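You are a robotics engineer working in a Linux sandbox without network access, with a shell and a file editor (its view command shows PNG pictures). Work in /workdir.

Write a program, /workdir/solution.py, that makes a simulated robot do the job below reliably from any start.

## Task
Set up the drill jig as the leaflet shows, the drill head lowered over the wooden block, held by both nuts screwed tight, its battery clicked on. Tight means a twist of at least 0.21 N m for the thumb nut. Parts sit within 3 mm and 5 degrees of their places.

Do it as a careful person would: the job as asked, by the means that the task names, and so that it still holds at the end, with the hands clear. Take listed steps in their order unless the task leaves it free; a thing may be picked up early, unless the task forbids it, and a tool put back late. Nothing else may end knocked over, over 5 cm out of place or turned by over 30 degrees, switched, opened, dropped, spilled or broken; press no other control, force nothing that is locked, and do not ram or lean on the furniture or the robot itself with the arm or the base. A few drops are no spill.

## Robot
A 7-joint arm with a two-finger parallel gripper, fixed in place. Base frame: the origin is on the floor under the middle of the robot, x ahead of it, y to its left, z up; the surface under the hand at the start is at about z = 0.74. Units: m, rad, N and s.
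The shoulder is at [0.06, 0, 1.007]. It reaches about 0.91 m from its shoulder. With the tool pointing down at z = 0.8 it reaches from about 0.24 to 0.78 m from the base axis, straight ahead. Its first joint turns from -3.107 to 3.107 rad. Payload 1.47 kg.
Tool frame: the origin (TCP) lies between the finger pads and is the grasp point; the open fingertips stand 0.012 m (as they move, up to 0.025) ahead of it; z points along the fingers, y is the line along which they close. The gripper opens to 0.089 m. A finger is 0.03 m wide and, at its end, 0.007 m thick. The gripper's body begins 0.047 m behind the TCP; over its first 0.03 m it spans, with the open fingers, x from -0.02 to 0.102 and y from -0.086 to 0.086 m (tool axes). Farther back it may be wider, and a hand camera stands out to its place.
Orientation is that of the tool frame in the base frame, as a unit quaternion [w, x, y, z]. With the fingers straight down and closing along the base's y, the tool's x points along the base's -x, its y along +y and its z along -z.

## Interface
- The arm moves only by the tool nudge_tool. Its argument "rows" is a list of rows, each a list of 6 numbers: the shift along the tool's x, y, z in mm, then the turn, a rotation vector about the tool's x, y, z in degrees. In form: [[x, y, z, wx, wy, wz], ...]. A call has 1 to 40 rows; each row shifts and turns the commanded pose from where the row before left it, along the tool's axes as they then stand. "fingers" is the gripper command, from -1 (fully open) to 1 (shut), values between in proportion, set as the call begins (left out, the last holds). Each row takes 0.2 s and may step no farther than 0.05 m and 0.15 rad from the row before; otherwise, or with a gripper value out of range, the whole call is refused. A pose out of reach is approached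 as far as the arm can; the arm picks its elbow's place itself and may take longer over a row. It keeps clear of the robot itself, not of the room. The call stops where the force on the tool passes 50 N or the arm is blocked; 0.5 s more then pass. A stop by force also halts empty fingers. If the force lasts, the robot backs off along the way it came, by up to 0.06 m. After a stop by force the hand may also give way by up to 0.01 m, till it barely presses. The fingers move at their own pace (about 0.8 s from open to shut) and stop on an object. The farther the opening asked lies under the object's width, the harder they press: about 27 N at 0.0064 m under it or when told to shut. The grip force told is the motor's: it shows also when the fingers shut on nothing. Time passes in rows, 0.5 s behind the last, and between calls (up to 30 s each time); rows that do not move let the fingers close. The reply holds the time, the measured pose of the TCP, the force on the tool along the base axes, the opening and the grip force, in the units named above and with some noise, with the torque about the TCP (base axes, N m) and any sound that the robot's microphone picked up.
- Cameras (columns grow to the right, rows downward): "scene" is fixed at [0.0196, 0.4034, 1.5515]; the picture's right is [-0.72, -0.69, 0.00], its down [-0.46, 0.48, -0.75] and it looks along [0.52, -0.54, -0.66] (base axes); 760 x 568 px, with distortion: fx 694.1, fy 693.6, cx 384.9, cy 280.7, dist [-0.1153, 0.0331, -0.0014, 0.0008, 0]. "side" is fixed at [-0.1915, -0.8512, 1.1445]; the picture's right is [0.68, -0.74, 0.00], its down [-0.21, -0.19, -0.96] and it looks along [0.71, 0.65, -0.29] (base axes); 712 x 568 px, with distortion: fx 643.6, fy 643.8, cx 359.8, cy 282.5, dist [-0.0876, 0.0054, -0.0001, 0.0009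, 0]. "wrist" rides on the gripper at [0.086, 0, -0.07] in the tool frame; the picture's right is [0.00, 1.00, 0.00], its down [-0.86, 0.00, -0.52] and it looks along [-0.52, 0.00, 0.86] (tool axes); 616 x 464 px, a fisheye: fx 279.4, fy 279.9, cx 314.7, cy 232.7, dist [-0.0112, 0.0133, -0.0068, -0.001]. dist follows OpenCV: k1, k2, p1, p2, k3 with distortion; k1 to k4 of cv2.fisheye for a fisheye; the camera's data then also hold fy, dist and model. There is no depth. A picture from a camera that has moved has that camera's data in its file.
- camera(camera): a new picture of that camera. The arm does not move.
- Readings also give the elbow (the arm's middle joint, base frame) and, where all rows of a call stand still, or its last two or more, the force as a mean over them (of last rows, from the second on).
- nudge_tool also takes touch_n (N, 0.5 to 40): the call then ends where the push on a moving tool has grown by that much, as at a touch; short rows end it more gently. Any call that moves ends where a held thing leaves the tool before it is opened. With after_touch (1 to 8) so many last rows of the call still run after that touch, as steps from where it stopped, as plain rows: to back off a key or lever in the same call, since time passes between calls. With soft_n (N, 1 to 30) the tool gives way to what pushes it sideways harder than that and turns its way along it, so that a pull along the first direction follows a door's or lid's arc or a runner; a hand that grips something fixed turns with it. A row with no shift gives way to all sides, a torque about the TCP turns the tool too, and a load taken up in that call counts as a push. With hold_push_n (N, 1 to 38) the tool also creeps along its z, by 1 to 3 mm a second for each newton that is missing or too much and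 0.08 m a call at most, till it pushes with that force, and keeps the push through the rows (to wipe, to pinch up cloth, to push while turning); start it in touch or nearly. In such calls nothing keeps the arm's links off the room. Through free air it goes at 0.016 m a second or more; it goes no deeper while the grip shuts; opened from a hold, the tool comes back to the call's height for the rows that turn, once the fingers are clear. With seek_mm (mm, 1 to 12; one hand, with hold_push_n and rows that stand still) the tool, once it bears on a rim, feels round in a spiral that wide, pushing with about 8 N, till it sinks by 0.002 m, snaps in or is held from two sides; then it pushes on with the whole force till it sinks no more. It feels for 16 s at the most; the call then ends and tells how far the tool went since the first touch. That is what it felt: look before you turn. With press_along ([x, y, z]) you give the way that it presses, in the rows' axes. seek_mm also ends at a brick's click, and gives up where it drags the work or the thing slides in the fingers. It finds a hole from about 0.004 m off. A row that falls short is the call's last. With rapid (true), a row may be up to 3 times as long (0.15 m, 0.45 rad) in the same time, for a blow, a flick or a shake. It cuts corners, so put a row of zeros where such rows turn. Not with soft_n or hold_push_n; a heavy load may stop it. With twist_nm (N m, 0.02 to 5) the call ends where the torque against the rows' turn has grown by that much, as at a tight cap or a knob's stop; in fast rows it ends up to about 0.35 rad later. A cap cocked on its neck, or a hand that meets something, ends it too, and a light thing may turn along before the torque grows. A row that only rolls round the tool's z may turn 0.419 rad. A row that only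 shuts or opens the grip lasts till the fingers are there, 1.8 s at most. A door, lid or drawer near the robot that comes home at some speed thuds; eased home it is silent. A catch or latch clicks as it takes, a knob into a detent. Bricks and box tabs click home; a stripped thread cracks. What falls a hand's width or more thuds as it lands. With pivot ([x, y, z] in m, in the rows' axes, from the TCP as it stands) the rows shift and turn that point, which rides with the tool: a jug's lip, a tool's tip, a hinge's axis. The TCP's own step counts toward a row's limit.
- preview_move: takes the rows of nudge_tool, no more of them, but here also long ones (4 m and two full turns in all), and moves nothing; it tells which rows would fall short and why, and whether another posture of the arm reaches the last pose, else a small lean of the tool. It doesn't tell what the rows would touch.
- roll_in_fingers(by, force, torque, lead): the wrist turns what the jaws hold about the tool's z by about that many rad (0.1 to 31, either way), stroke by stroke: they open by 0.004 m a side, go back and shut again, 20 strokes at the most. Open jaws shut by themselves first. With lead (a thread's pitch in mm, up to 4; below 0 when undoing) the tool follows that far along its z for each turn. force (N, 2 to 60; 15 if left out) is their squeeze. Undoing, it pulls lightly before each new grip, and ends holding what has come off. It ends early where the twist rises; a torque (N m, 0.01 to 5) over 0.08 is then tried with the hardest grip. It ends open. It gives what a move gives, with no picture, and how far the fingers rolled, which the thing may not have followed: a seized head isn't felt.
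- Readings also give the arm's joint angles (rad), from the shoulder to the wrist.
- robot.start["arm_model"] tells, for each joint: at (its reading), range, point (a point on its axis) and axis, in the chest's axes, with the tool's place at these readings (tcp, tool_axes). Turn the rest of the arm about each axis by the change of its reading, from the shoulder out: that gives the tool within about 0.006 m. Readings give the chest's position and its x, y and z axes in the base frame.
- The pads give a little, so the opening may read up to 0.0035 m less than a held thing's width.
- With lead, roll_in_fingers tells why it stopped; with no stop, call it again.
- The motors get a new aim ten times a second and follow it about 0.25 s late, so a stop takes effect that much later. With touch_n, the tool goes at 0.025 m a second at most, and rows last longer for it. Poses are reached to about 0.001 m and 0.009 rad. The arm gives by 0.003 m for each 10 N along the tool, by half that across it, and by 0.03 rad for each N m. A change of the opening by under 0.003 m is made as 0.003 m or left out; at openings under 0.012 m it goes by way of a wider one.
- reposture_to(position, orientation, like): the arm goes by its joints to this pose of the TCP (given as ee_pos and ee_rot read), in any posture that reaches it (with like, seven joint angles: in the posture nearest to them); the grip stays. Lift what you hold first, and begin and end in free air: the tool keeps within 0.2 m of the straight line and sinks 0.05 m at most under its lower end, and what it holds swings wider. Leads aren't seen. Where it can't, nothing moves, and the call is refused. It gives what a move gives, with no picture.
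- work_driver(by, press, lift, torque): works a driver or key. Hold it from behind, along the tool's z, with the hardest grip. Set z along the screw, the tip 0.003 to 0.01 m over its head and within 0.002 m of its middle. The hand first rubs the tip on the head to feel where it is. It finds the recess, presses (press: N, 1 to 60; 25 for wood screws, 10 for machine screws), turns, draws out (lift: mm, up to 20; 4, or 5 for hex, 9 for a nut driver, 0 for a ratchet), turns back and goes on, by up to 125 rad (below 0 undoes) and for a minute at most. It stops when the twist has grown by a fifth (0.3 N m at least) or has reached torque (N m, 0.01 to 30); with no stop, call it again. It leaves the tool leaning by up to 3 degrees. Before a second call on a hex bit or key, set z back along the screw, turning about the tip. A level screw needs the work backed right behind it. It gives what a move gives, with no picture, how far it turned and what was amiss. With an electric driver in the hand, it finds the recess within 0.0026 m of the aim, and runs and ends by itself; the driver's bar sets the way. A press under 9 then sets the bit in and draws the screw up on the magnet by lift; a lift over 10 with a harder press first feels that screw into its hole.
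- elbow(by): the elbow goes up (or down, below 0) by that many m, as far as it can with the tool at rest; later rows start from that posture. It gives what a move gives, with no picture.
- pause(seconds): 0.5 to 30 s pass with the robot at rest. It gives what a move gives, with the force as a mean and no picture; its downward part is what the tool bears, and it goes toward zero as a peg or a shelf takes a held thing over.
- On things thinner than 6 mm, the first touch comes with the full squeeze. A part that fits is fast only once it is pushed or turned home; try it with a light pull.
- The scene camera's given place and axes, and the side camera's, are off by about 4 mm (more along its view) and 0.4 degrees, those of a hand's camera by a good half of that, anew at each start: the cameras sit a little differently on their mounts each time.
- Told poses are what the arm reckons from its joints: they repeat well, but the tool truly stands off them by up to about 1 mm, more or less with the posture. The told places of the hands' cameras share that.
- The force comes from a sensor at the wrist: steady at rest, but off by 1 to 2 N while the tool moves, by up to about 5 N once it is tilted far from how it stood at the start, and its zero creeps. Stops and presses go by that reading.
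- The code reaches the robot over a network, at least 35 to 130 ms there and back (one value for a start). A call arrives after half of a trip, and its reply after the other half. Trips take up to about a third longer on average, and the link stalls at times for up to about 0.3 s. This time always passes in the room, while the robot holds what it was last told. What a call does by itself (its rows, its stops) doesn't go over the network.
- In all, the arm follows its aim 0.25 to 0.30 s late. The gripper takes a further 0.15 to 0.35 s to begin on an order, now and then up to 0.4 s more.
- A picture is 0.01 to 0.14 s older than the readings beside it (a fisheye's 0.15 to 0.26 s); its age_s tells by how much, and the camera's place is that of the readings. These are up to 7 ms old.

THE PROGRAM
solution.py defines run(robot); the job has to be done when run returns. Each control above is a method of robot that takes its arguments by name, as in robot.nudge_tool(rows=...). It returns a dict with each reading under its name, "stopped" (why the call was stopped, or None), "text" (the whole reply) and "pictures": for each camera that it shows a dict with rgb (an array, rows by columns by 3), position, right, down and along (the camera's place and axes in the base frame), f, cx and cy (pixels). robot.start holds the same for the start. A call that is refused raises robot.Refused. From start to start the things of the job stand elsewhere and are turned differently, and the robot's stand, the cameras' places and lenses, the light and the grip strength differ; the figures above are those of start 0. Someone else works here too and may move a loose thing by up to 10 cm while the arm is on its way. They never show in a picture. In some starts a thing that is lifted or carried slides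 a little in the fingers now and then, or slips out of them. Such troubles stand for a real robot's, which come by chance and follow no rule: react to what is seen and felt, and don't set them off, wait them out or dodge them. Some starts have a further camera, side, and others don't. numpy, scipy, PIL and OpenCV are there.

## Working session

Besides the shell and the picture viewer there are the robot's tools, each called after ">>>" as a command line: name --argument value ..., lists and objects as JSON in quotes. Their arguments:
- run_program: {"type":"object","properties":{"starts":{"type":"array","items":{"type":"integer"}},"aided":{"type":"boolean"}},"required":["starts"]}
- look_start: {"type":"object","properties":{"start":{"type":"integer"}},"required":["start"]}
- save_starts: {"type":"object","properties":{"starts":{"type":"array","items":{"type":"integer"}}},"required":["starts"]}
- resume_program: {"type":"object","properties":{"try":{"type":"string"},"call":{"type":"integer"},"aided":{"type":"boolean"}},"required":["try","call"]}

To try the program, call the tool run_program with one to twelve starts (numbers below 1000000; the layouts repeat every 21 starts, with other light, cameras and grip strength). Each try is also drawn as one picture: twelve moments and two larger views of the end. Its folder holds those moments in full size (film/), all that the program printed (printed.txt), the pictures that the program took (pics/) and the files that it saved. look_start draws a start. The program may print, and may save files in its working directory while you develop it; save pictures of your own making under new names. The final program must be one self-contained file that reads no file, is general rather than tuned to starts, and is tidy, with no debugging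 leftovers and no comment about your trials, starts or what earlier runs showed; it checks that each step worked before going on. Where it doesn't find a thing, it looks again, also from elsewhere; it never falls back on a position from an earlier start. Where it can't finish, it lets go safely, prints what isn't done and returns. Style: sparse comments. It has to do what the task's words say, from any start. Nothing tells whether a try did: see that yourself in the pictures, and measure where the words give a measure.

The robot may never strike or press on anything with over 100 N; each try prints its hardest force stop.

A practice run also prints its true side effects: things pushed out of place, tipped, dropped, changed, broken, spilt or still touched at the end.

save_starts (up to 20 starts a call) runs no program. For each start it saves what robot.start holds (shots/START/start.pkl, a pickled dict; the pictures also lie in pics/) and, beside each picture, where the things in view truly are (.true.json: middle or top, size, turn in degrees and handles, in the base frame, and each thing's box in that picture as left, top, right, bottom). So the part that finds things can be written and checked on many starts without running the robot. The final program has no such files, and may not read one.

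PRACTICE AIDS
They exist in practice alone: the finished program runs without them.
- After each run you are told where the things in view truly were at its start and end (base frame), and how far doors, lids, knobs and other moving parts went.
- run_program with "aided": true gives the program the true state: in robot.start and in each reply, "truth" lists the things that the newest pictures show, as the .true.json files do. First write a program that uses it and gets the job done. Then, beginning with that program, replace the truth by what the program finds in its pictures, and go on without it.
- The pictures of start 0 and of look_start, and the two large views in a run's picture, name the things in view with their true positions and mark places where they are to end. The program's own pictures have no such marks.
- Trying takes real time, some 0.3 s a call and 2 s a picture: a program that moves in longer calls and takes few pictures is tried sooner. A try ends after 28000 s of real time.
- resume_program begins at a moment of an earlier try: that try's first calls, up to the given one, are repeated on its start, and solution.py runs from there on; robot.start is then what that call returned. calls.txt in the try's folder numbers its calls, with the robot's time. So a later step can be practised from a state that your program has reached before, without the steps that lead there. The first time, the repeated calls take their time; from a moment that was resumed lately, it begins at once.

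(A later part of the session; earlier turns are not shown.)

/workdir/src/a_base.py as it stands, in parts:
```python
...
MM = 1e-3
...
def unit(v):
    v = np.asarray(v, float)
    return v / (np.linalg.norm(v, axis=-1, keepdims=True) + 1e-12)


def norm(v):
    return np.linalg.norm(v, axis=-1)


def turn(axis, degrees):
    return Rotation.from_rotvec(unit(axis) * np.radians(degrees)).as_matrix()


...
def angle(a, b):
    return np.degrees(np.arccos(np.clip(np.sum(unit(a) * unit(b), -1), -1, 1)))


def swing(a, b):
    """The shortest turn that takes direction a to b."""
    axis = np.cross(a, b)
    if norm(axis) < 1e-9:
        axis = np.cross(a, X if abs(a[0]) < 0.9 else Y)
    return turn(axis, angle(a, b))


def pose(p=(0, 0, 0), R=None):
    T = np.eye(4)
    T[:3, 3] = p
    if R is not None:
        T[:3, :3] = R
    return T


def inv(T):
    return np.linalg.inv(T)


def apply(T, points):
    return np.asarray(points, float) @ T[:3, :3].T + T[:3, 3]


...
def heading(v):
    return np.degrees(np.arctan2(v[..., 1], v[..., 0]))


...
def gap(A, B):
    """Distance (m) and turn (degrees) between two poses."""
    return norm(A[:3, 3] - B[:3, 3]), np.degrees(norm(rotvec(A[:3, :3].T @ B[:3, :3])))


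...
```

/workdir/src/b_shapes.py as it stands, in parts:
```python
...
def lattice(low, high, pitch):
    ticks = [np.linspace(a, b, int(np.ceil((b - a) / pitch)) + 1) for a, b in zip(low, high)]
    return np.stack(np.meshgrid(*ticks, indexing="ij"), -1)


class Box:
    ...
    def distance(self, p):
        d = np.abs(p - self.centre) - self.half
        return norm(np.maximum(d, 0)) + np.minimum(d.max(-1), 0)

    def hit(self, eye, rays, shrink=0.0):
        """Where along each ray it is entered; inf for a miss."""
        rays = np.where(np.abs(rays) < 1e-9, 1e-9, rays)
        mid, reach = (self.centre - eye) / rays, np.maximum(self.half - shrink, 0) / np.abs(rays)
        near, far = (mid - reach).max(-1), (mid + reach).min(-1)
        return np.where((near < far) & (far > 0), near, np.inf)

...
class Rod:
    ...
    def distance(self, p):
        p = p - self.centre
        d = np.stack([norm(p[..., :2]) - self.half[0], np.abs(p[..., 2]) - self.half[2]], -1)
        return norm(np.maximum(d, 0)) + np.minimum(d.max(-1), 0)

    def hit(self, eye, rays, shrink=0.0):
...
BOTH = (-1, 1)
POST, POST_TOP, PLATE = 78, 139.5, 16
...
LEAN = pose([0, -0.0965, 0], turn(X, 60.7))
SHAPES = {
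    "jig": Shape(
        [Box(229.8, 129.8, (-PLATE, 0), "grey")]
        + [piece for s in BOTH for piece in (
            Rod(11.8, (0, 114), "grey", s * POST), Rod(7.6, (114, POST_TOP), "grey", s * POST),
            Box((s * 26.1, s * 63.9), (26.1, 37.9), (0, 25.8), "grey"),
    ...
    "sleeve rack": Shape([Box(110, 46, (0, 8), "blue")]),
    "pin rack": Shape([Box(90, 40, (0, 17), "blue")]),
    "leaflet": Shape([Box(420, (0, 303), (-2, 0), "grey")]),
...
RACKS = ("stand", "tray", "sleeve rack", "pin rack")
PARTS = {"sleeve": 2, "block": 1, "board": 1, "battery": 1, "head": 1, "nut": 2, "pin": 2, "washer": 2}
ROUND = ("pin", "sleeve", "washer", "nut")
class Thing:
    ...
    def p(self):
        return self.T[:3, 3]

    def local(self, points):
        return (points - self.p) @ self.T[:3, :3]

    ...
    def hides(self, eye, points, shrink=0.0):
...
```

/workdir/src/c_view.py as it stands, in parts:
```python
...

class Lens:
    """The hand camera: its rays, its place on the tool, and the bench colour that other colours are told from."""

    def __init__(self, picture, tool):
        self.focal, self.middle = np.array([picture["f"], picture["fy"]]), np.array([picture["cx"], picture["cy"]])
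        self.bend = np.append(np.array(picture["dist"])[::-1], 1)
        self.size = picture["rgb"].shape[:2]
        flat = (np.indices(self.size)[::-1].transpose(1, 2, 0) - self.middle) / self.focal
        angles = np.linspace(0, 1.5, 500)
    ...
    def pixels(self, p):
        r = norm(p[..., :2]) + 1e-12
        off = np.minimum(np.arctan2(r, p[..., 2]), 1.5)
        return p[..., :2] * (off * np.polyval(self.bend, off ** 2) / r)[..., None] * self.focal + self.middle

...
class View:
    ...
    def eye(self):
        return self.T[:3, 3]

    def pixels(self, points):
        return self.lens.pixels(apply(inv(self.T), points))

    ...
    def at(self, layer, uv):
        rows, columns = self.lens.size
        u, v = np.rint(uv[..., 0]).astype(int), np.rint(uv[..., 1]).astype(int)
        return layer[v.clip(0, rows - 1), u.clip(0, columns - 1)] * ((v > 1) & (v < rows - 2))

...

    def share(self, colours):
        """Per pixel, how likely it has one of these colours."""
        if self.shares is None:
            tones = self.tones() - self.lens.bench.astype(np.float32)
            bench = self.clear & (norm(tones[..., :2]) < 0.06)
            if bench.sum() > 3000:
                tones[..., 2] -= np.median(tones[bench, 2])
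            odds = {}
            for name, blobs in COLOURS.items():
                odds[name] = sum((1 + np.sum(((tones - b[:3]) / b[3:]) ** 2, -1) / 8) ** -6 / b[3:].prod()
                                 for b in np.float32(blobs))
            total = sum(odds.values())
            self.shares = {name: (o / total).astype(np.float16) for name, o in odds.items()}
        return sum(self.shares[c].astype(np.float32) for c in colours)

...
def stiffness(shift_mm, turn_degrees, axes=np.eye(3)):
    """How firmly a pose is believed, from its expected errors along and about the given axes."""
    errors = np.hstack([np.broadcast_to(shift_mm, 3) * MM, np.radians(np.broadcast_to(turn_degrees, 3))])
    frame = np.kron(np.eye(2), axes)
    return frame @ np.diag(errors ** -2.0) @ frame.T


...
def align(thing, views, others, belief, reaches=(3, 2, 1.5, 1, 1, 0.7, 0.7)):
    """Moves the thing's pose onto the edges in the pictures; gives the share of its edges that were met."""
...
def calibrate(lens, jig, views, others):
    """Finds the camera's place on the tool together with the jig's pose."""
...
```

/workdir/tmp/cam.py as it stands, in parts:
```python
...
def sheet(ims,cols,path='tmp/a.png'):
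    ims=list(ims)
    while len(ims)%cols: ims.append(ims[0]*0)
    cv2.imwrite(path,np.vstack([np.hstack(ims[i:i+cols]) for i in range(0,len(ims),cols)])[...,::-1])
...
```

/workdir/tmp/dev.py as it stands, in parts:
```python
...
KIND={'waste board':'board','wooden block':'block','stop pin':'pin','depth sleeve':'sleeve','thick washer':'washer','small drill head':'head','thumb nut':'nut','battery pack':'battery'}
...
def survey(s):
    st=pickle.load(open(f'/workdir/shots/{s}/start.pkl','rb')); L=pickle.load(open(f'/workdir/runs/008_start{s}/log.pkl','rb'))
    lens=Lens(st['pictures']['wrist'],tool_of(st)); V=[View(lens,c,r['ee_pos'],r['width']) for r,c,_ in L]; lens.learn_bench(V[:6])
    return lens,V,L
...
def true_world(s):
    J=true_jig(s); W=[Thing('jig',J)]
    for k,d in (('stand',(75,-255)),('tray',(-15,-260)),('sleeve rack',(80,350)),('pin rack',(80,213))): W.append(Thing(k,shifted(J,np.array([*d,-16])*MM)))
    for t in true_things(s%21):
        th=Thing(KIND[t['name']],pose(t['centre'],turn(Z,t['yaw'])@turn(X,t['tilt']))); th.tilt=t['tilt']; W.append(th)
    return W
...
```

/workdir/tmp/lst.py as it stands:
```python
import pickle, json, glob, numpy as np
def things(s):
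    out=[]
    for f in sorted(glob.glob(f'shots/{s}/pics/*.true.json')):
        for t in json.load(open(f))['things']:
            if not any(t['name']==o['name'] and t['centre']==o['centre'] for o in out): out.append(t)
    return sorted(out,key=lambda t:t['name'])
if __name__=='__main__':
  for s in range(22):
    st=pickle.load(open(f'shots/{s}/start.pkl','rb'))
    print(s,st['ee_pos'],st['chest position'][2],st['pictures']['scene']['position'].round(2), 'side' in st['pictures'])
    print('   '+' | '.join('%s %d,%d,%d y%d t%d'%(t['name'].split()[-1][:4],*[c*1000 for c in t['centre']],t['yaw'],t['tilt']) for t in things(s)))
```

```bash
cd /workdir; sed -i 's/Box(90, 40, (0, 17), "blue")/Box(90, 40, (0, 18), "blue")/' src/b_shapes.py
python3 - <<'E'
s=open('src/c_view.py').read()
s=s.replace('''class Lens:''','''# Each colour as middles and spreads of the three tones (see View.tones), counted from the bench's.
COLOURS = {
    "bench": [(0, 0, 0, 0.03, 0.03, 0.35), (0, 0, -0.7, 0.04, 0.04, 0.4)],
    "blue": [(-0.06, 0.35, -0.5, 0.06, 0.05, 0.5)],
    "brass": [(0.33, -0.62, -0.2, 0.07, 0.15, 0.55), (0.27, -0.3, 0.65, 0.05, 0.12, 0.15)],
    "brown": [(0.42, -0.09, -0.45, 0.04, 0.04, 0.35)],
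    "grey": [(0.17, 0.14, -0.4, 0.04, 0.04, 0.9)],
    "orange": [(0.76, -0.62, -0.8, 0.1, 0.16, 0.45)],
    "red": [(1.2, -0.02, -1.4, 0.25, 0.12, 0.45)],
    "wood": [(0.28, -0.06, 0.3, 0.035, 0.04, 0.35)],
}


class Lens:''',1)
open('src/c_view.py','w').write(s)
E
cat > src/d_find.py <<'E'


# ---------------------------------------------------------------- finding things

UP, ON_SIDE, ON_END, OVER = np.eye(3), turn(X, 90), turn(Y, 90), turn(X, 180)
# The ways each kind can rest: its turn, and after how many degrees about the vertical its outline repeats.
RESTS = {
    "jig": [(UP, 180)], "stand": [(UP, 180)], "tray": [(UP, 180)], "sleeve rack": [(UP, 180)], "pin rack": [(UP, 180)],
    "pin": [(UP, 0), (ON_SIDE, 180)], "sleeve": [(UP, 0), (ON_SIDE, 180)],
    "board": [(UP, 180), (ON_SIDE, 180)], "block": [(UP, 180), (ON_SIDE, 180)],
    "head": [(ON_SIDE, 360), (UP, 180)], "washer": [(UP, 0)], "nut": [(UP, 0), (ON_SIDE, 180)],
    "battery": [(UP, 90)],
}


def height_of_middle(kind, R):
    return -(SHAPES[kind].skin @ R[2]).min()


def colour_match(thing, views, others):
    """How well the pictures show the thing's colours inside its outline and none of them round it (up to 1)."""
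    shape = thing.shape
    sums = {name: np.zeros(2) for name in shape.colours + ["round"]}
    for view in views:
        uv = view.pixels(apply(thing.T, shape.skin[::3]))
        stride = int(np.sqrt(np.ptp(uv, axis=0).prod()) / 40) + 1
        low, high = np.maximum(uv.min(0) - 5 * stride, 0).astype(int), np.maximum(uv.max(0) + 5 * stride, 0).astype(int)
        window = np.s_[low[1]:high[1]:stride, low[0]:high[0]:stride]
        free = view.clear[window]
        if free.sum() < 20:
            continue
        rays = view.lens.rays[window] @ view.T[:3, :3].T
        hits = np.array([piece.hit(thing.local(view.eye), rays @ thing.T[:3, :3]) for piece in shape.pieces])
        inside = np.isfinite(hits.min(0))
        away = cv2.distanceTransform(np.uint8(~inside), cv2.DIST_L2, 3)
        ring = (away > 1.2) & (away < 4)
        depth = np.where(inside, hits.min(0), norm(thing.p - view.eye)) - 4 * MM
        for other in others:
            alike = set(other.shape.colours) & set(shape.colours)
            ends = view.eye + rays * np.where(ring & bool(alike), 2.0, depth)[..., None]
            free = free & ~other.hides(view.eye, ends, -0.5 * MM)
        piece_colour = np.array([piece.colour for piece in shape.pieces])[hits.argmin(0)]
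        for name in sums:
            where = free & (ring if name == "round" else inside & (piece_colour == name))
            sums[name] += view.share(shape.colours if name == "round" else [name], window)[where].sum(), where.sum()
    shares = {name: s[0] / (s[1] + 10) for name, s in sums.items()}
    return np.mean([shares[c] for c in shape.colours if sums[c][1] > 15] or [0]) - shares["round"]


class Floor:
    """A map of the bench, on which the pictures are laid over each other at a chosen height."""

    def __init__(self, views, known, low, high, pitch):
        self.views, self.known, self.pitch = views, known, pitch
        ticks = [np.arange(a, b, pitch) for a, b in zip(low, high)]
        self.grid = np.stack(np.meshgrid(*ticks[:2], [0.0], indexing="ij"), -1)[:, :, 0]

    def filled(self, colours, z):
        total, count = 0, 0.15
        for view in self.views:
            usable = np.uint8(view.clear)
            for thing in self.known:
                for piece in thing.shape.pieces:
                    skin = apply(thing.T, piece.skin(max(piece.half.max() / 3, 0.01)))
                    if piece.colour in colours or skin[:, 2].max() > z + 0.02:
                        cv2.fillConvexPoly(usable, cv2.convexHull(np.rint(view.pixels(skin)).astype(np.int32)), 0)
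            points = self.grid + z * Z
            uv = np.float32(view.pixels(points))
            layers = cv2.remap(np.dstack([view.share(colours) * usable, usable]), uv, None, cv2.INTER_LINEAR)
            weight = np.minimum(0.4 / norm(points - view.eye), 1) ** 3
            total, count = total + weight * layers[..., 0], count + weight * layers[..., 1]
        return np.float32(total / count) ** 2

    def guesses(self, kind, R, period, support, count=3):
        """The best poses for a thing that rests in this way at this height, each with its score."""
        shape = SHAPES[kind]
        middle = support + height_of_middle(kind, R)
        largest = max(shape.pieces, key=lambda piece: piece.half[:2].prod())
        level = R[2] @ largest.centre + 0.4 * np.abs(R[2]) @ largest.half
        filled = self.filled(shape.colours, middle + level)
        n = int((shape.radius + 0.01) / self.pitch)
        patch = np.dstack([*np.mgrid[-n:n + 1, -n:n + 1] * self.pitch, np.full((2 * n + 1,) * 2, level)])
        yaws = np.arange(0, max(period, 1), np.degrees(2.5 * self.pitch / shape.radius))
        best, best_yaw = np.full(filled.shape, -1.0), np.zeros(filled.shape)
        for yaw in yaws:
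            inside = shape.distance(patch @ turn(Z, yaw) @ R) < 0
            away = cv2.distanceTransform(np.uint8(~inside), cv2.DIST_L2, 3)
            ring = (away > 1.2) & (away < 4)
            score = cv2.filter2D(filled, -1, inside / inside.sum() - ring / ring.sum(), borderType=cv2.BORDER_REPLICATE)
            best_yaw[score > best] = yaw
            best = np.maximum(best, score)
        peaks = np.argwhere((best == ndimage.maximum_filter(best, n)) & (best > 0.15))
        return [(best[i, j], pose(self.grid[i, j] + middle * Z, turn(Z, best_yaw[i, j]) @ R))
                for i, j in sorted(peaks, key=lambda p: -best[tuple(p)])[:count]]


def look_alikes(kind, T):
    """Poses with much the same outline, each with whether it is meant to rest level."""
    turns = {"jig": [turn(Z, 180)], "tray": [turn(Z, 180)], "pin": [OVER],
             "battery": [turn(Z, 90)]}.get(kind, [])
    poses = [T] + [T @ pose(R=R) for R in turns]
    if kind not in PARTS:
        return [(P, True) for P in poses]
    options = [(P, False) for P in poses] + [(level(kind, P), True) for P in poses]
    if kind in ("washer", "nut"):
        options += [(pose(T[:3, 3], turn(Z, yaw) @ turn(X, 35)), False) for yaw in range(0, 360, 60)]
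    return options


def level(kind, T):
    """The nearest pose in which the thing stands or lies square."""
    R = T[:3, :3]
    axes = [R[:, 2], unit(Z - R[2, 2] * R[:, 2])] if kind in ROUND else R.T
    top = max((s * a for a in axes for s in BOTH), key=lambda a: a[2])
    return pose(T[:3, 3], swing(top, Z) @ R)


def nearest_views(views, point, count=5):
    shown = [v for v in views if v.at(v.clear, v.pixels(point + 0.01 * np.vstack([np.eye(3), -np.eye(3)]))).any()]
    return sorted(shown, key=lambda v: norm(v.eye - point))[:count]


def settle(kind, options, views, others):
    """Fits each of the poses to the pictures; gives the best score (up to 2) and that thing."""
    results = []
    for T, square in options:
        thing = Thing(kind, T)
        near = nearest_views(views, thing.p)
        if not near:
            continue
        close = [o for o in others if o.distance(thing.p[None], 0.3)[0] < thing.shape.radius + 0.15]
        edges = align(thing, near, close, stiffness((8, 8, 4), (0.1, 0.1, 10) if square else 15))
        score = edges + colour_match(thing, near, close)
        results.append((score + 0.04 * square, score, thing))
    return max(results, key=lambda r: r[0])[1:] if results else (0.0, None)


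def find(kind, count, floor, bench, least=0.85):
    """Up to count things of this kind that are not known yet."""
    supports = [bench]
    if kind in PARTS:
        supports += [bench + 8 * MM, bench + PLATE * MM]
    guesses = [g for R, period in RESTS[kind] for z in supports for g in floor.guesses(kind, R, period, z, count + 2)]
    guesses.sort(key=lambda g: -g[0])
    tried, results = [], []
    for score, T in guesses:
        same = [P for P in tried if norm(P[:2, 3] - T[:2, 3]) < SHAPES[kind].radius]
        if any(abs(P[2, 2] - T[2, 2]) < 0.5 for P in same) or len(tried) > count + 3:
            continue
        if sum(r[0] > 1.25 for r in results) >= count and not same or score < 0.3 * guesses[0][0]:
            break
        tried.append(T)
        results.append(settle(kind, look_alikes(kind, T), floor.views, floor.known))
    found = []
    for score, thing in sorted(results, key=lambda r: -r[0]):
        if score < least or len(found) == count:
            break
        skin = apply(thing.T, thing.shape.skin)
        if all(np.mean(o.distance(skin) < (1 if o in found else -2) * MM) < 0.2 for o in floor.known + found):
            thing.score = score
            found.append(thing)
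    return found


def find_leaflet(views, bench, low, high):
    """The leaflet's face, from its lower corners: paper within them, bench outside."""
    within = lattice((-0.2, 0.01, 0), (0.2, 0.08, 0), 0.035).reshape(-1, 3)
    outside = np.vstack([lattice((-0.2, -0.005, 0.01), (0.2, -0.005, 0.01), 0.02).reshape(-1, 3)]
                        + [lattice((s * 0.222, 0, 0), (s * 0.222, 0.04, 0), 0.005).reshape(-1, 3) for s in BOTH])
    within = np.vstack([within, lattice((-0.2, 0.008, 0), (0.2, 0.008, 0), 0.02).reshape(-1, 3)])
    points = apply(LEAN, np.vstack([within, outside]))
    pitch, start = 0.005, np.append(low[:2] - 0.25, bench)
    grid = lattice(start, start + np.ceil(np.append(high[:2] - low[:2] + 0.5, 0.07) / pitch) * pitch - 1e-9, pitch)
    paper, count = 0, 0.3
    for view in views:
        layer = view.at(np.where(view.clear, 2 - view.share(["bench", "blue"]), 0), view.pixels(grid))
        paper, count = paper + np.maximum(layer - 1, 0), count + (layer > 0)
    paper = (paper / count) ** 3
    places = lattice(np.append(low[:2], bench), np.append(high[:2], bench), 0.008).reshape(-1, 1, 3)
    best = (0.45, None)
    for yaw in range(-170, -8, 2):
        index = np.rint((places + points @ turn(Z, yaw).T - start) / pitch).astype(int)
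        values = paper[tuple(np.clip(index, 0, np.array(paper.shape) - 1).T)].T
        score = values[:, :len(within)].mean(1) - values[:, len(within):].mean(1)
        if score.max() > best[0]:
            best = score.max(), Thing("leaflet", pose(places[score.argmax(), 0], turn(Z, yaw)) @ LEAN)
    if best[1]:
        align(best[1], views, [], stiffness((15, 15, 1), (0.1, 0.1, 4)), (6, 5, 4, 3, 2, 1.5, 1))
    return best[1]
E
python3 - <<'E'
s=open('src/c_view.py').read()
s=s.replace("def share(self, colours):","def share(self, colours, window=np.s_[:]):").replace("self.shares[c].astype(np.float32)","self.shares[c][window].astype(np.float32)")
open('src/c_view.py','w').write(s)
E
cat > tmp/t.py <<'E'
from dev import *
def report(s,W):
    out=[]
    for t in true_things(s%21):
        c=[w for w in W if w.kind==KIND[t['name']]]
        if not c: out.append('MISS '+t['name']); continue
        w=min(c,key=lambda w:norm(w.p-t['centre'])); e=norm(w.p-t['centre'])*1000; tl=angle(w.T[:3,2],Z)
        if w.kind in('washer','nut','sleeve'): tl=min(tl,180-tl)
        ye=0 if w.kind in ROUND else (heading(w.T[:3,0])-t['yaw']+90)%180-90
        out.append('%s %.2f'%(w.kind[:3],w.score)+(' <<e%.1f t%.0f/%d y%.0f>>'%(e,tl,t['tilt'],ye) if e>2 or abs(tl-t['tilt'])>4 or abs(ye)>3 else ''))
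    return ' '.join(out)
for s in map(int,sys.argv[1:]):
    lens,V,L=survey(s); W=[]; lo,hi=np.array([.22,-.78]),np.array([.95,.5]); t0=time.time(); ts=[]
    W+=find('jig',1,Floor(V[:6],W,lo,hi,.004),.74); calibrate(lens,W[0],V[6:]+V[2:4],[]); ts.append(time.time()-t0)
    lf=find_leaflet(V[:6],.74,np.array([.6,-.5]),np.array([1.15,.5])); W.append(lf); ts.append(time.time()-t0)
    for k in RACKS: W+=find(k,1,Floor(V,W,lo,hi,.003),.74,.6)
    ts.append(time.time()-t0)
    for k,n in PARTS.items(): W+=find(k,n,Floor(V,W,lo,hi,.002 if SHAPES[k].radius<.04 else .003),.74)
    ts.append(time.time()-t0)
    T=lf.T@inv(LEAN)
    print(s,np.array(ts).round(),T[:3,3]*1000,round(heading(T[:3,0])),[(w.kind[:2],round(float(w.score),2),*[round(float(x)) for x in np.array(gap(w.T,t.T))*[1000,1]]) for w in W for t in true_world(s)[:5] if w.kind==t.kind]); print('   ',report(s,W),flush=True)
    pickle.dump([(w.kind,w.T) for w in W],open(f'tmp/world{s}.pkl','wb'))
E
cp tmp/t.py tmp/findall.py; export OMP_NUM_THREADS=1 OPENBLAS_NUM_THREADS=1; (python3 tmp/t.py 0 1 3 > tmp/o1 2>&1 & python3 tmp/t.py 4 12 20 > tmp/o2 2>&1; wait); cat tmp/o1 tmp/o2
```

```text
0 [ 2.  7. 10. 35.] [903.19 -24.56 740.05] -89 [('ji', 1.5, 1, 0), ('tr', 1.35, 1, 0), ('sl', 1.16, 2, 180), ('pi', 1.63, 11, 180)]
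    bat 1.36 sle 1.42 <<e2.8 t0/0 y0>> sle 1.50 <<e2.5 t0/0 y0>> hea 1.06 <<e2.6 t90/90 y0>> pin 1.54 <<e2.4 t0/0 y0>> pin 1.62 was 1.40 <<e2.1 t0/0 y0>> was 1.47 <<e2.2 t0/0 y0>> nut 1.31 nut 1.39 boa 1.52 <<e2.0 t0/0 y0>> blo 1.66 <<e2.3 t0/0 y0>>
1 [ 3.  7. 10. 38.] [ 880.31 -135.91  744.37] -70 [('ji', 1.46, 1, 0), ('tr', 1.35, 1, 0), ('sl', 0.97, 561, 178), ('pi', 1.63, 10, 180)]
    bat 0.97 sle 1.42 <<e5.0 t0/0 y0>> sle 1.29 <<e5.9 t0/0 y0>> hea 1.38 pin 1.64 pin 1.52 was 1.50 was 1.28 <<e0.6 t31/25 y0>> nut 1.33 nut 1.39 boa 1.63 blo 1.61
3 [ 3.  7. 10. 37.] [965.78 -20.96 743.16] -84 [('ji', 1.38, 1, 0), ('st', 0.65, 92, 180), ('tr', 0.82, 538, 177), ('sl', 1.01, 560, 179)]
    bat 1.28 sle 1.12 <<e5.5 t0/0 y0>> sle 1.31 hea 1.01 <<e2.1 t90/90 y-0>> pin 1.24 <<e7.9 t180/0 y0>> pin 1.34 was 1.52 <<e56.2 t0/0 y0>> was 1.52 nut 1.33 nut 1.36 boa 1.39 blo 1.53
4 [ 3.  7. 11. 41.] [889.86 130.57 741.04] -110 [('ji', 1.42, 3, 0), ('st', 1.16, 3, 180), ('tr', 1.17, 2, 1), ('sl', 1.03, 3, 180), ('pi', 1.44, 11, 180)]
    bat 1.21 sle 1.19 <<e2.8 t0/0 y0>> sle 1.34 hea 1.02 <<e2.2 t92/90 y1>> pin 1.44 pin 1.33 <<e3.0 t77/76 y0>> was 1.48 was 1.29 <<e2.7 t21/21 y0>> nut 1.25 <<e2.7 t0/0 y0>> nut 1.30 <<e2.4 t0/0 y0>> boa 1.52 <<e2.8 t0/0 y0>> blo 1.59 <<e2.2 t0/0 y0>>
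12 [ 3.  8. 11. 39.] [928.45 149.73 744.13] -91 [('ji', 1.36, 0, 0), ('st', 0.8, 1, 180), ('tr', 1.0, 1, 180), ('sl', 1.09, 0, 180), ('pi', 1.52, 10, 180)]
    bat 1.35 sle 1.33 <<e3.8 t0/0 y0>> sle 1.44 hea 0.96 <<e2.5 t90/90 y0>> pin 1.58 pin 1.49 was 1.44 was 1.50 nut 1.36 nut 1.38 boa 1.51 blo 1.62
20 [ 3.  8. 11. 37.] [908.24  54.2  745.44] -80 [('ji', 1.38, 1, 0), ('st', 1.26, 1, 180), ('tr', 0.86, 538, 3), ('sl', 0.95, 573, 180)]
    bat 1.26 sle 1.40 <<e2.2 t0/0 y0>> sle 1.39 <<e3.7 t0/0 y0>> hea 1.28 <<e2.3 t83/81 y-0>> pin 1.57 pin 1.42 <<e2.1 t0/0 y0>> was 1.44 was 1.31 nut 1.25 <<e3.1 t28/10 y0>> nut 1.37 boa 1.52 blo 1.58
```

```bash
cd /workdir; python3 - <<'E'
s=open('src/d_find.py').read()
a=s.index("def find(kind"); b=s.index("def find_leaflet")
s=s[:a]+'''def candidates(kind, count, floor, bench):
    """Fitted things of this kind with their scores, one for each promising spot on the floor."""
    supports = bench + np.array([0, 8, PLATE] if kind in PARTS else [0]) * MM
    guesses = [g for R, period in RESTS[kind] for z in supports for g in floor.guesses(kind, R, period, z, count + 3)]
    guesses.sort(key=lambda g: -g[0])
    results = []
    while guesses and len(results) < count + 3 and sum(r[0] > 1.25 for r in results) < count:
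        top, spot = guesses[0][0], guesses[0][1][:2, 3]
        here = [norm(T[:2, 3] - spot) < min(SHAPES[kind].radius, 0.03) for _, T in guesses]
        poses = [T for (score, T), h in zip(guesses, here) if h and score > 0.6 * top]
        guesses = [g for g, h in zip(guesses, here) if not h]
        score, thing = settle(kind, [(T, True) for T in poses], floor.views, floor.known)
        if thing:
            results.append(settle(kind, look_alikes(kind, thing.T), floor.views, floor.known))
    return [r for r in results if r[1]]


def find(wanted, floor, bench, least=0.85):
    """Things that are not known yet; wanted tells how many of each kind."""
    results = [r for kind, count in wanted.items() for r in candidates(kind, count, floor, bench)]
    found = []
    for score, thing in sorted(results, key=lambda r: -r[0]):
        skin = apply(thing.T, thing.shape.skin)
        taken = any(np.mean(o.distance(skin) < (2 if o in found else -2) * MM) > 0.2 for o in floor.known + found)
        if score > least and not taken and sum(o.kind == thing.kind for o in found) < wanted[thing.kind]:
            thing.score = score
            found.append(thing)
    return found


'''+s[b:]
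s=s.replace('"pin": [OVER],','"pin": [OVER] * (abs(T[2, 2]) < 0.9).item(),')
open('src/d_find.py','w').write(s)
s=open('tmp/findall.py').read()
s=s.replace("find('jig',1,","find({'jig':1},")
s=s.replace("    for k in RACKS: W+=find(k,1,Floor(V,W,lo,hi,.003),.74,.6)","    tall=find({'head':1,'sleeve':2},Floor(V,W,lo,hi,.003),.74,.6); W+=find(dict.fromkeys(RACKS,1),Floor(V,W+tall,lo,hi,.003),.74,.6)")
s=s.replace("find(k,n,","find({k:n},").replace("e>2 or","e>3 or")
open('tmp/findall.py','w').write(s)
E
sed -i 's/(80,213)/(80,205)/' tmp/dev.py
export OMP_NUM_THREADS=1 OPENBLAS_NUM_THREADS=1; (python3 tmp/findall.py 0 1 3 5 7 9 > tmp/o1 2>&1 & python3 tmp/findall.py 4 12 20 10 15 17 > tmp/o2 2>&1; wait); cat tmp/o1 tmp/o2 | tr -d "'(),"
```

```text
0 [ 3.  7. 21. 50.] [903.37 -24.56 739.93] -89 [ji 1.5 1 0 pi 1.67 15 180 sl 1.51 2 180 tr 1.35 1 0 st 1.31 2 180]
    bat 1.36 sle 1.48 sle 1.55 hea 1.27 pin 1.55 pin 1.62 was 1.39 was 1.47 nut 1.32 nut 1.39 boa 1.52 blo 1.66
1 [ 3.  8. 21. 47.] [ 880.29 -135.9   744.48] -70 [ji 1.47 1 0 pi 1.62 14 180 st 1.55 1 180 tr 1.38 1 0]
    bat 1.04 sle 1.61 sle 1.63 hea 1.39 pin 1.64 pin 1.52 was 1.50 was 1.31 <<e0.5 t30/25 y0>> nut 1.32 nut 1.39 boa 1.63 blo 1.61
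3 [ 3.  8. 24. 51.] [965.78 -20.96 743.11] -84 [ji 1.39 1 0 pi 1.45 14 180 sl 1.34 1 180 tr 1.27 87 180 st 0.66 91 180]
    bat 1.28 sle 1.24 sle 1.32 hea 1.11 pin 1.44 pin 1.35 was 1.52 <<e56.2 t0/0 y0>> was 1.52 nut 1.32 nut 1.35 boa 1.39 blo 1.53
5 [ 3.  7. 22. 49.] [ 912.1  -152.34  742.82] -97 [ji 1.3 1 0 pi 1.51 14 180 tr 1.25 1 0 st 1.23 1 180]
    bat 1.34 sle 1.42 sle 1.45 hea 1.37 pin 1.51 pin 1.46 was 1.47 was 1.48 nut 1.32 nut 1.33 <<e2.0 t5/0 y0>> boa 1.36 blo 1.54
7 [ 3.  8. 23. 47.] [ 877.36 -104.24  743.99] -102 [ji 1.26 1 0 pi 1.6 14 180 sl 1.49 1 180 st 1.35 1 180 tr 1.27 1 0]
    bat 1.33 sle 1.47 sle 1.48 hea 1.29 pin 1.55 pin 1.58 was 1.33 was 1.52 nut 1.29 nut 1.36 boa 1.61 blo 1.61
9 [ 3.  7. 21. 46.] [992.24 -74.89 743.34] -74 [ji 1.4 1 0 pi 1.66 14 180 tr 1.39 1 0 st 1.26 1 180]
    bat 1.36 sle 1.47 sle 1.50 hea 1.26 <<e1.4 t81/76 y-0>> pin 1.63 pin 1.63 was 1.55 was 1.58 nut 1.33 nut 1.37 boa 1.52 blo 1.66
4 [ 3.  7. 21. 52.] [889.86 130.58 740.97] -110 [ji 1.43 3 0 pi 1.44 15 180 st 1.32 3 180 tr 1.19 2 0]
    bat 1.25 sle 1.43 <<e3.2 t0/0 y0>> sle 1.48 hea 1.26 pin 1.50 pin 1.33 was 1.47 was 1.27 nut 1.25 nut 1.31 boa 1.52 blo 1.59
12 [ 3.  7. 21. 48.] [928.45 149.72 744.13] -91 [ji 1.36 0 0 pi 1.52 14 180 sl 1.45 0 180 tr 1.28 1 0 st 1.19 1 180]
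    bat 1.36 sle 1.39 sle 1.44 hea 1.20 pin 1.59 pin 1.49 was 1.44 was 1.49 nut 1.35 nut 1.38 boa 1.51 blo 1.59
20 [ 3.  7. 22. 48.] [908.23  54.2  745.5 ] -80 [ji 1.38 1 0 pi 1.47 15 180 sl 1.37 2 180 st 1.27 1 180 tr 1.21 1 180]
    bat 1.27 sle 1.37 sle 1.45 hea 1.31 pin 1.57 pin 1.43 was 1.44 was 1.31 nut 1.35 <<e3.3 t7/10 y0>> nut 1.36 boa 1.52 blo 1.58
10 [ 3.  7. 21. 47.] [931.27  99.74 741.43] -86 [ji 1.42 3 0 pi 1.43 16 180 st 1.38 2 180 tr 1.36 2 0]
    bat 1.34 sle 1.43 <<e58.5 t0/0 y0>> sle 1.43 <<e4.0 t0/0 y0>> hea 1.32 <<e3.1 t89/90 y1>> pin 1.43 <<e3.0 t0/0 y0>> pin 1.43 <<e3.4 t0/0 y0>> was 1.50 was 1.42 nut 1.28 <<e3.2 t0/0 y0>> nut 1.32 <<e3.4 t0/0 y0>> boa 1.37 <<e3.3 t0/0 y0>> blo 1.48
15 [ 3.  7. 22. 48.] [934.74  60.91 743.31] -81 [ji 1.47 1 0 pi 1.65 13 180 st 1.33 2 180 tr 1.29 1 0]
    bat 1.39 sle 1.50 sle 1.58 hea 1.31 pin 1.64 pin 1.61 was 1.48 was 1.47 nut 1.19 nut 1.31 boa 1.61 blo 1.66
17 [ 3.  7. 21. 47.] [954.72 -42.18 745.34] -92 [ji 1.5 0 0 pi 1.68 15 180 st 1.33 1 180 tr 1.24 0 0]
    bat 1.25 sle 1.50 sle 1.55 hea 1.14 pin 1.59 pin 1.64 was 1.51 was 1.58 nut 1.31 nut 1.29 boa 1.59 blo 1.65
```

```bash
cd /workdir; python3 - <<'E'
s=open('src/d_find.py').read()
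a=s.index("def find(wanted"); b=s.index("def find_leaflet")
s=s[:a]+'''def overlap(a, b, room):
    return np.mean(b.distance(apply(a.T, a.shape.skin)) < room)


def find(wanted, floor, bench, least=0.85):
    """Things that are not known yet; wanted tells how many of each kind."""
    results = [(score, thing) for kind, count in wanted.items()
               for score, thing in candidates(kind, count + (kind in RACKS), floor, bench)
               if score > least and all(overlap(thing, o, -2 * MM) < 0.2 for o in floor.known)]
    choices = []
    for order in itertools.permutations(wanted):
        found = []
        for thing.score, thing in ():
            pass
        for score, thing in sorted(results, key=lambda r: (order.index(r[1].kind), -r[0])):
            thing.score = score
            if sum(o.kind == thing.kind for o in found) < wanted[thing.kind]:
                found += [thing] * all(max(overlap(thing, o, 2 * MM), overlap(o, thing, 2 * MM)) < 0.25 for o in found)
        choices.append(found)
    return max(choices, key=lambda found: sum(thing.score for thing in found))


'''.replace('''        for thing.score, thing in ():
            pass
''','')+s[b:]
open('src/d_find.py','w').write(s)
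s=open('tmp/findall.py').read()
s=s.replace("; calibrate(","; W[0].T[2,3]=.756; calibrate(")
open('tmp/findall.py','w').write(s)
E
sed -i 's/(80,205)/(80,220)/' tmp/dev.py
cat > tmp/t.py <<'E'
from dev import *
ims=[]
for s in (1,10):
    lens,V,L=survey(s); W=true_world(s); calibrate(lens,W[0],V[6:]+V[2:4],[]); p=W[3].p
    K=[w for w in W if w.kind in('jig','sleeve','head')]
    f=Floor(V,K,p[:2]-.15,p[:2]+.15,.003)
    print([(round(a,2),T[:3,3]-p) for a,T in f.guesses('sleeve rack',UP,180,.74)])
    g=Floor(V,W[:5],p[:2]-.15,p[:2]+.15,.003)
    print([(round(a,2),T[:3,3]-p) for a,T in g.guesses('sleeve',UP,0,.748)])
    ims+=[cv2.resize(np.uint8(x*255),(300,300))[...,None].repeat(3,2) for x in (f.filled(['blue'],.746),g.filled(['red'],.817))]
cam.sheet(ims,4)
E
python3 tmp/t.py
```

```text
[(np.float64(0.71), array([-0.01, -0.14,  0.  ])), (np.float64(0.67), array([0., 0., 0.]))]
[(np.float64(0.7), array([0.  , 0.03, 0.06])), (np.float64(0.63), array([ 0.  , -0.03,  0.06]))]
[(np.float64(0.71), array([-0.01, -0.14,  0.  ])), (np.float64(0.54), array([0., 0., 0.]))]
[(np.float64(0.66), array([ 0.  , -0.03,  0.06])), (np.float64(0.59), array([0.  , 0.05, 0.06]))]
```

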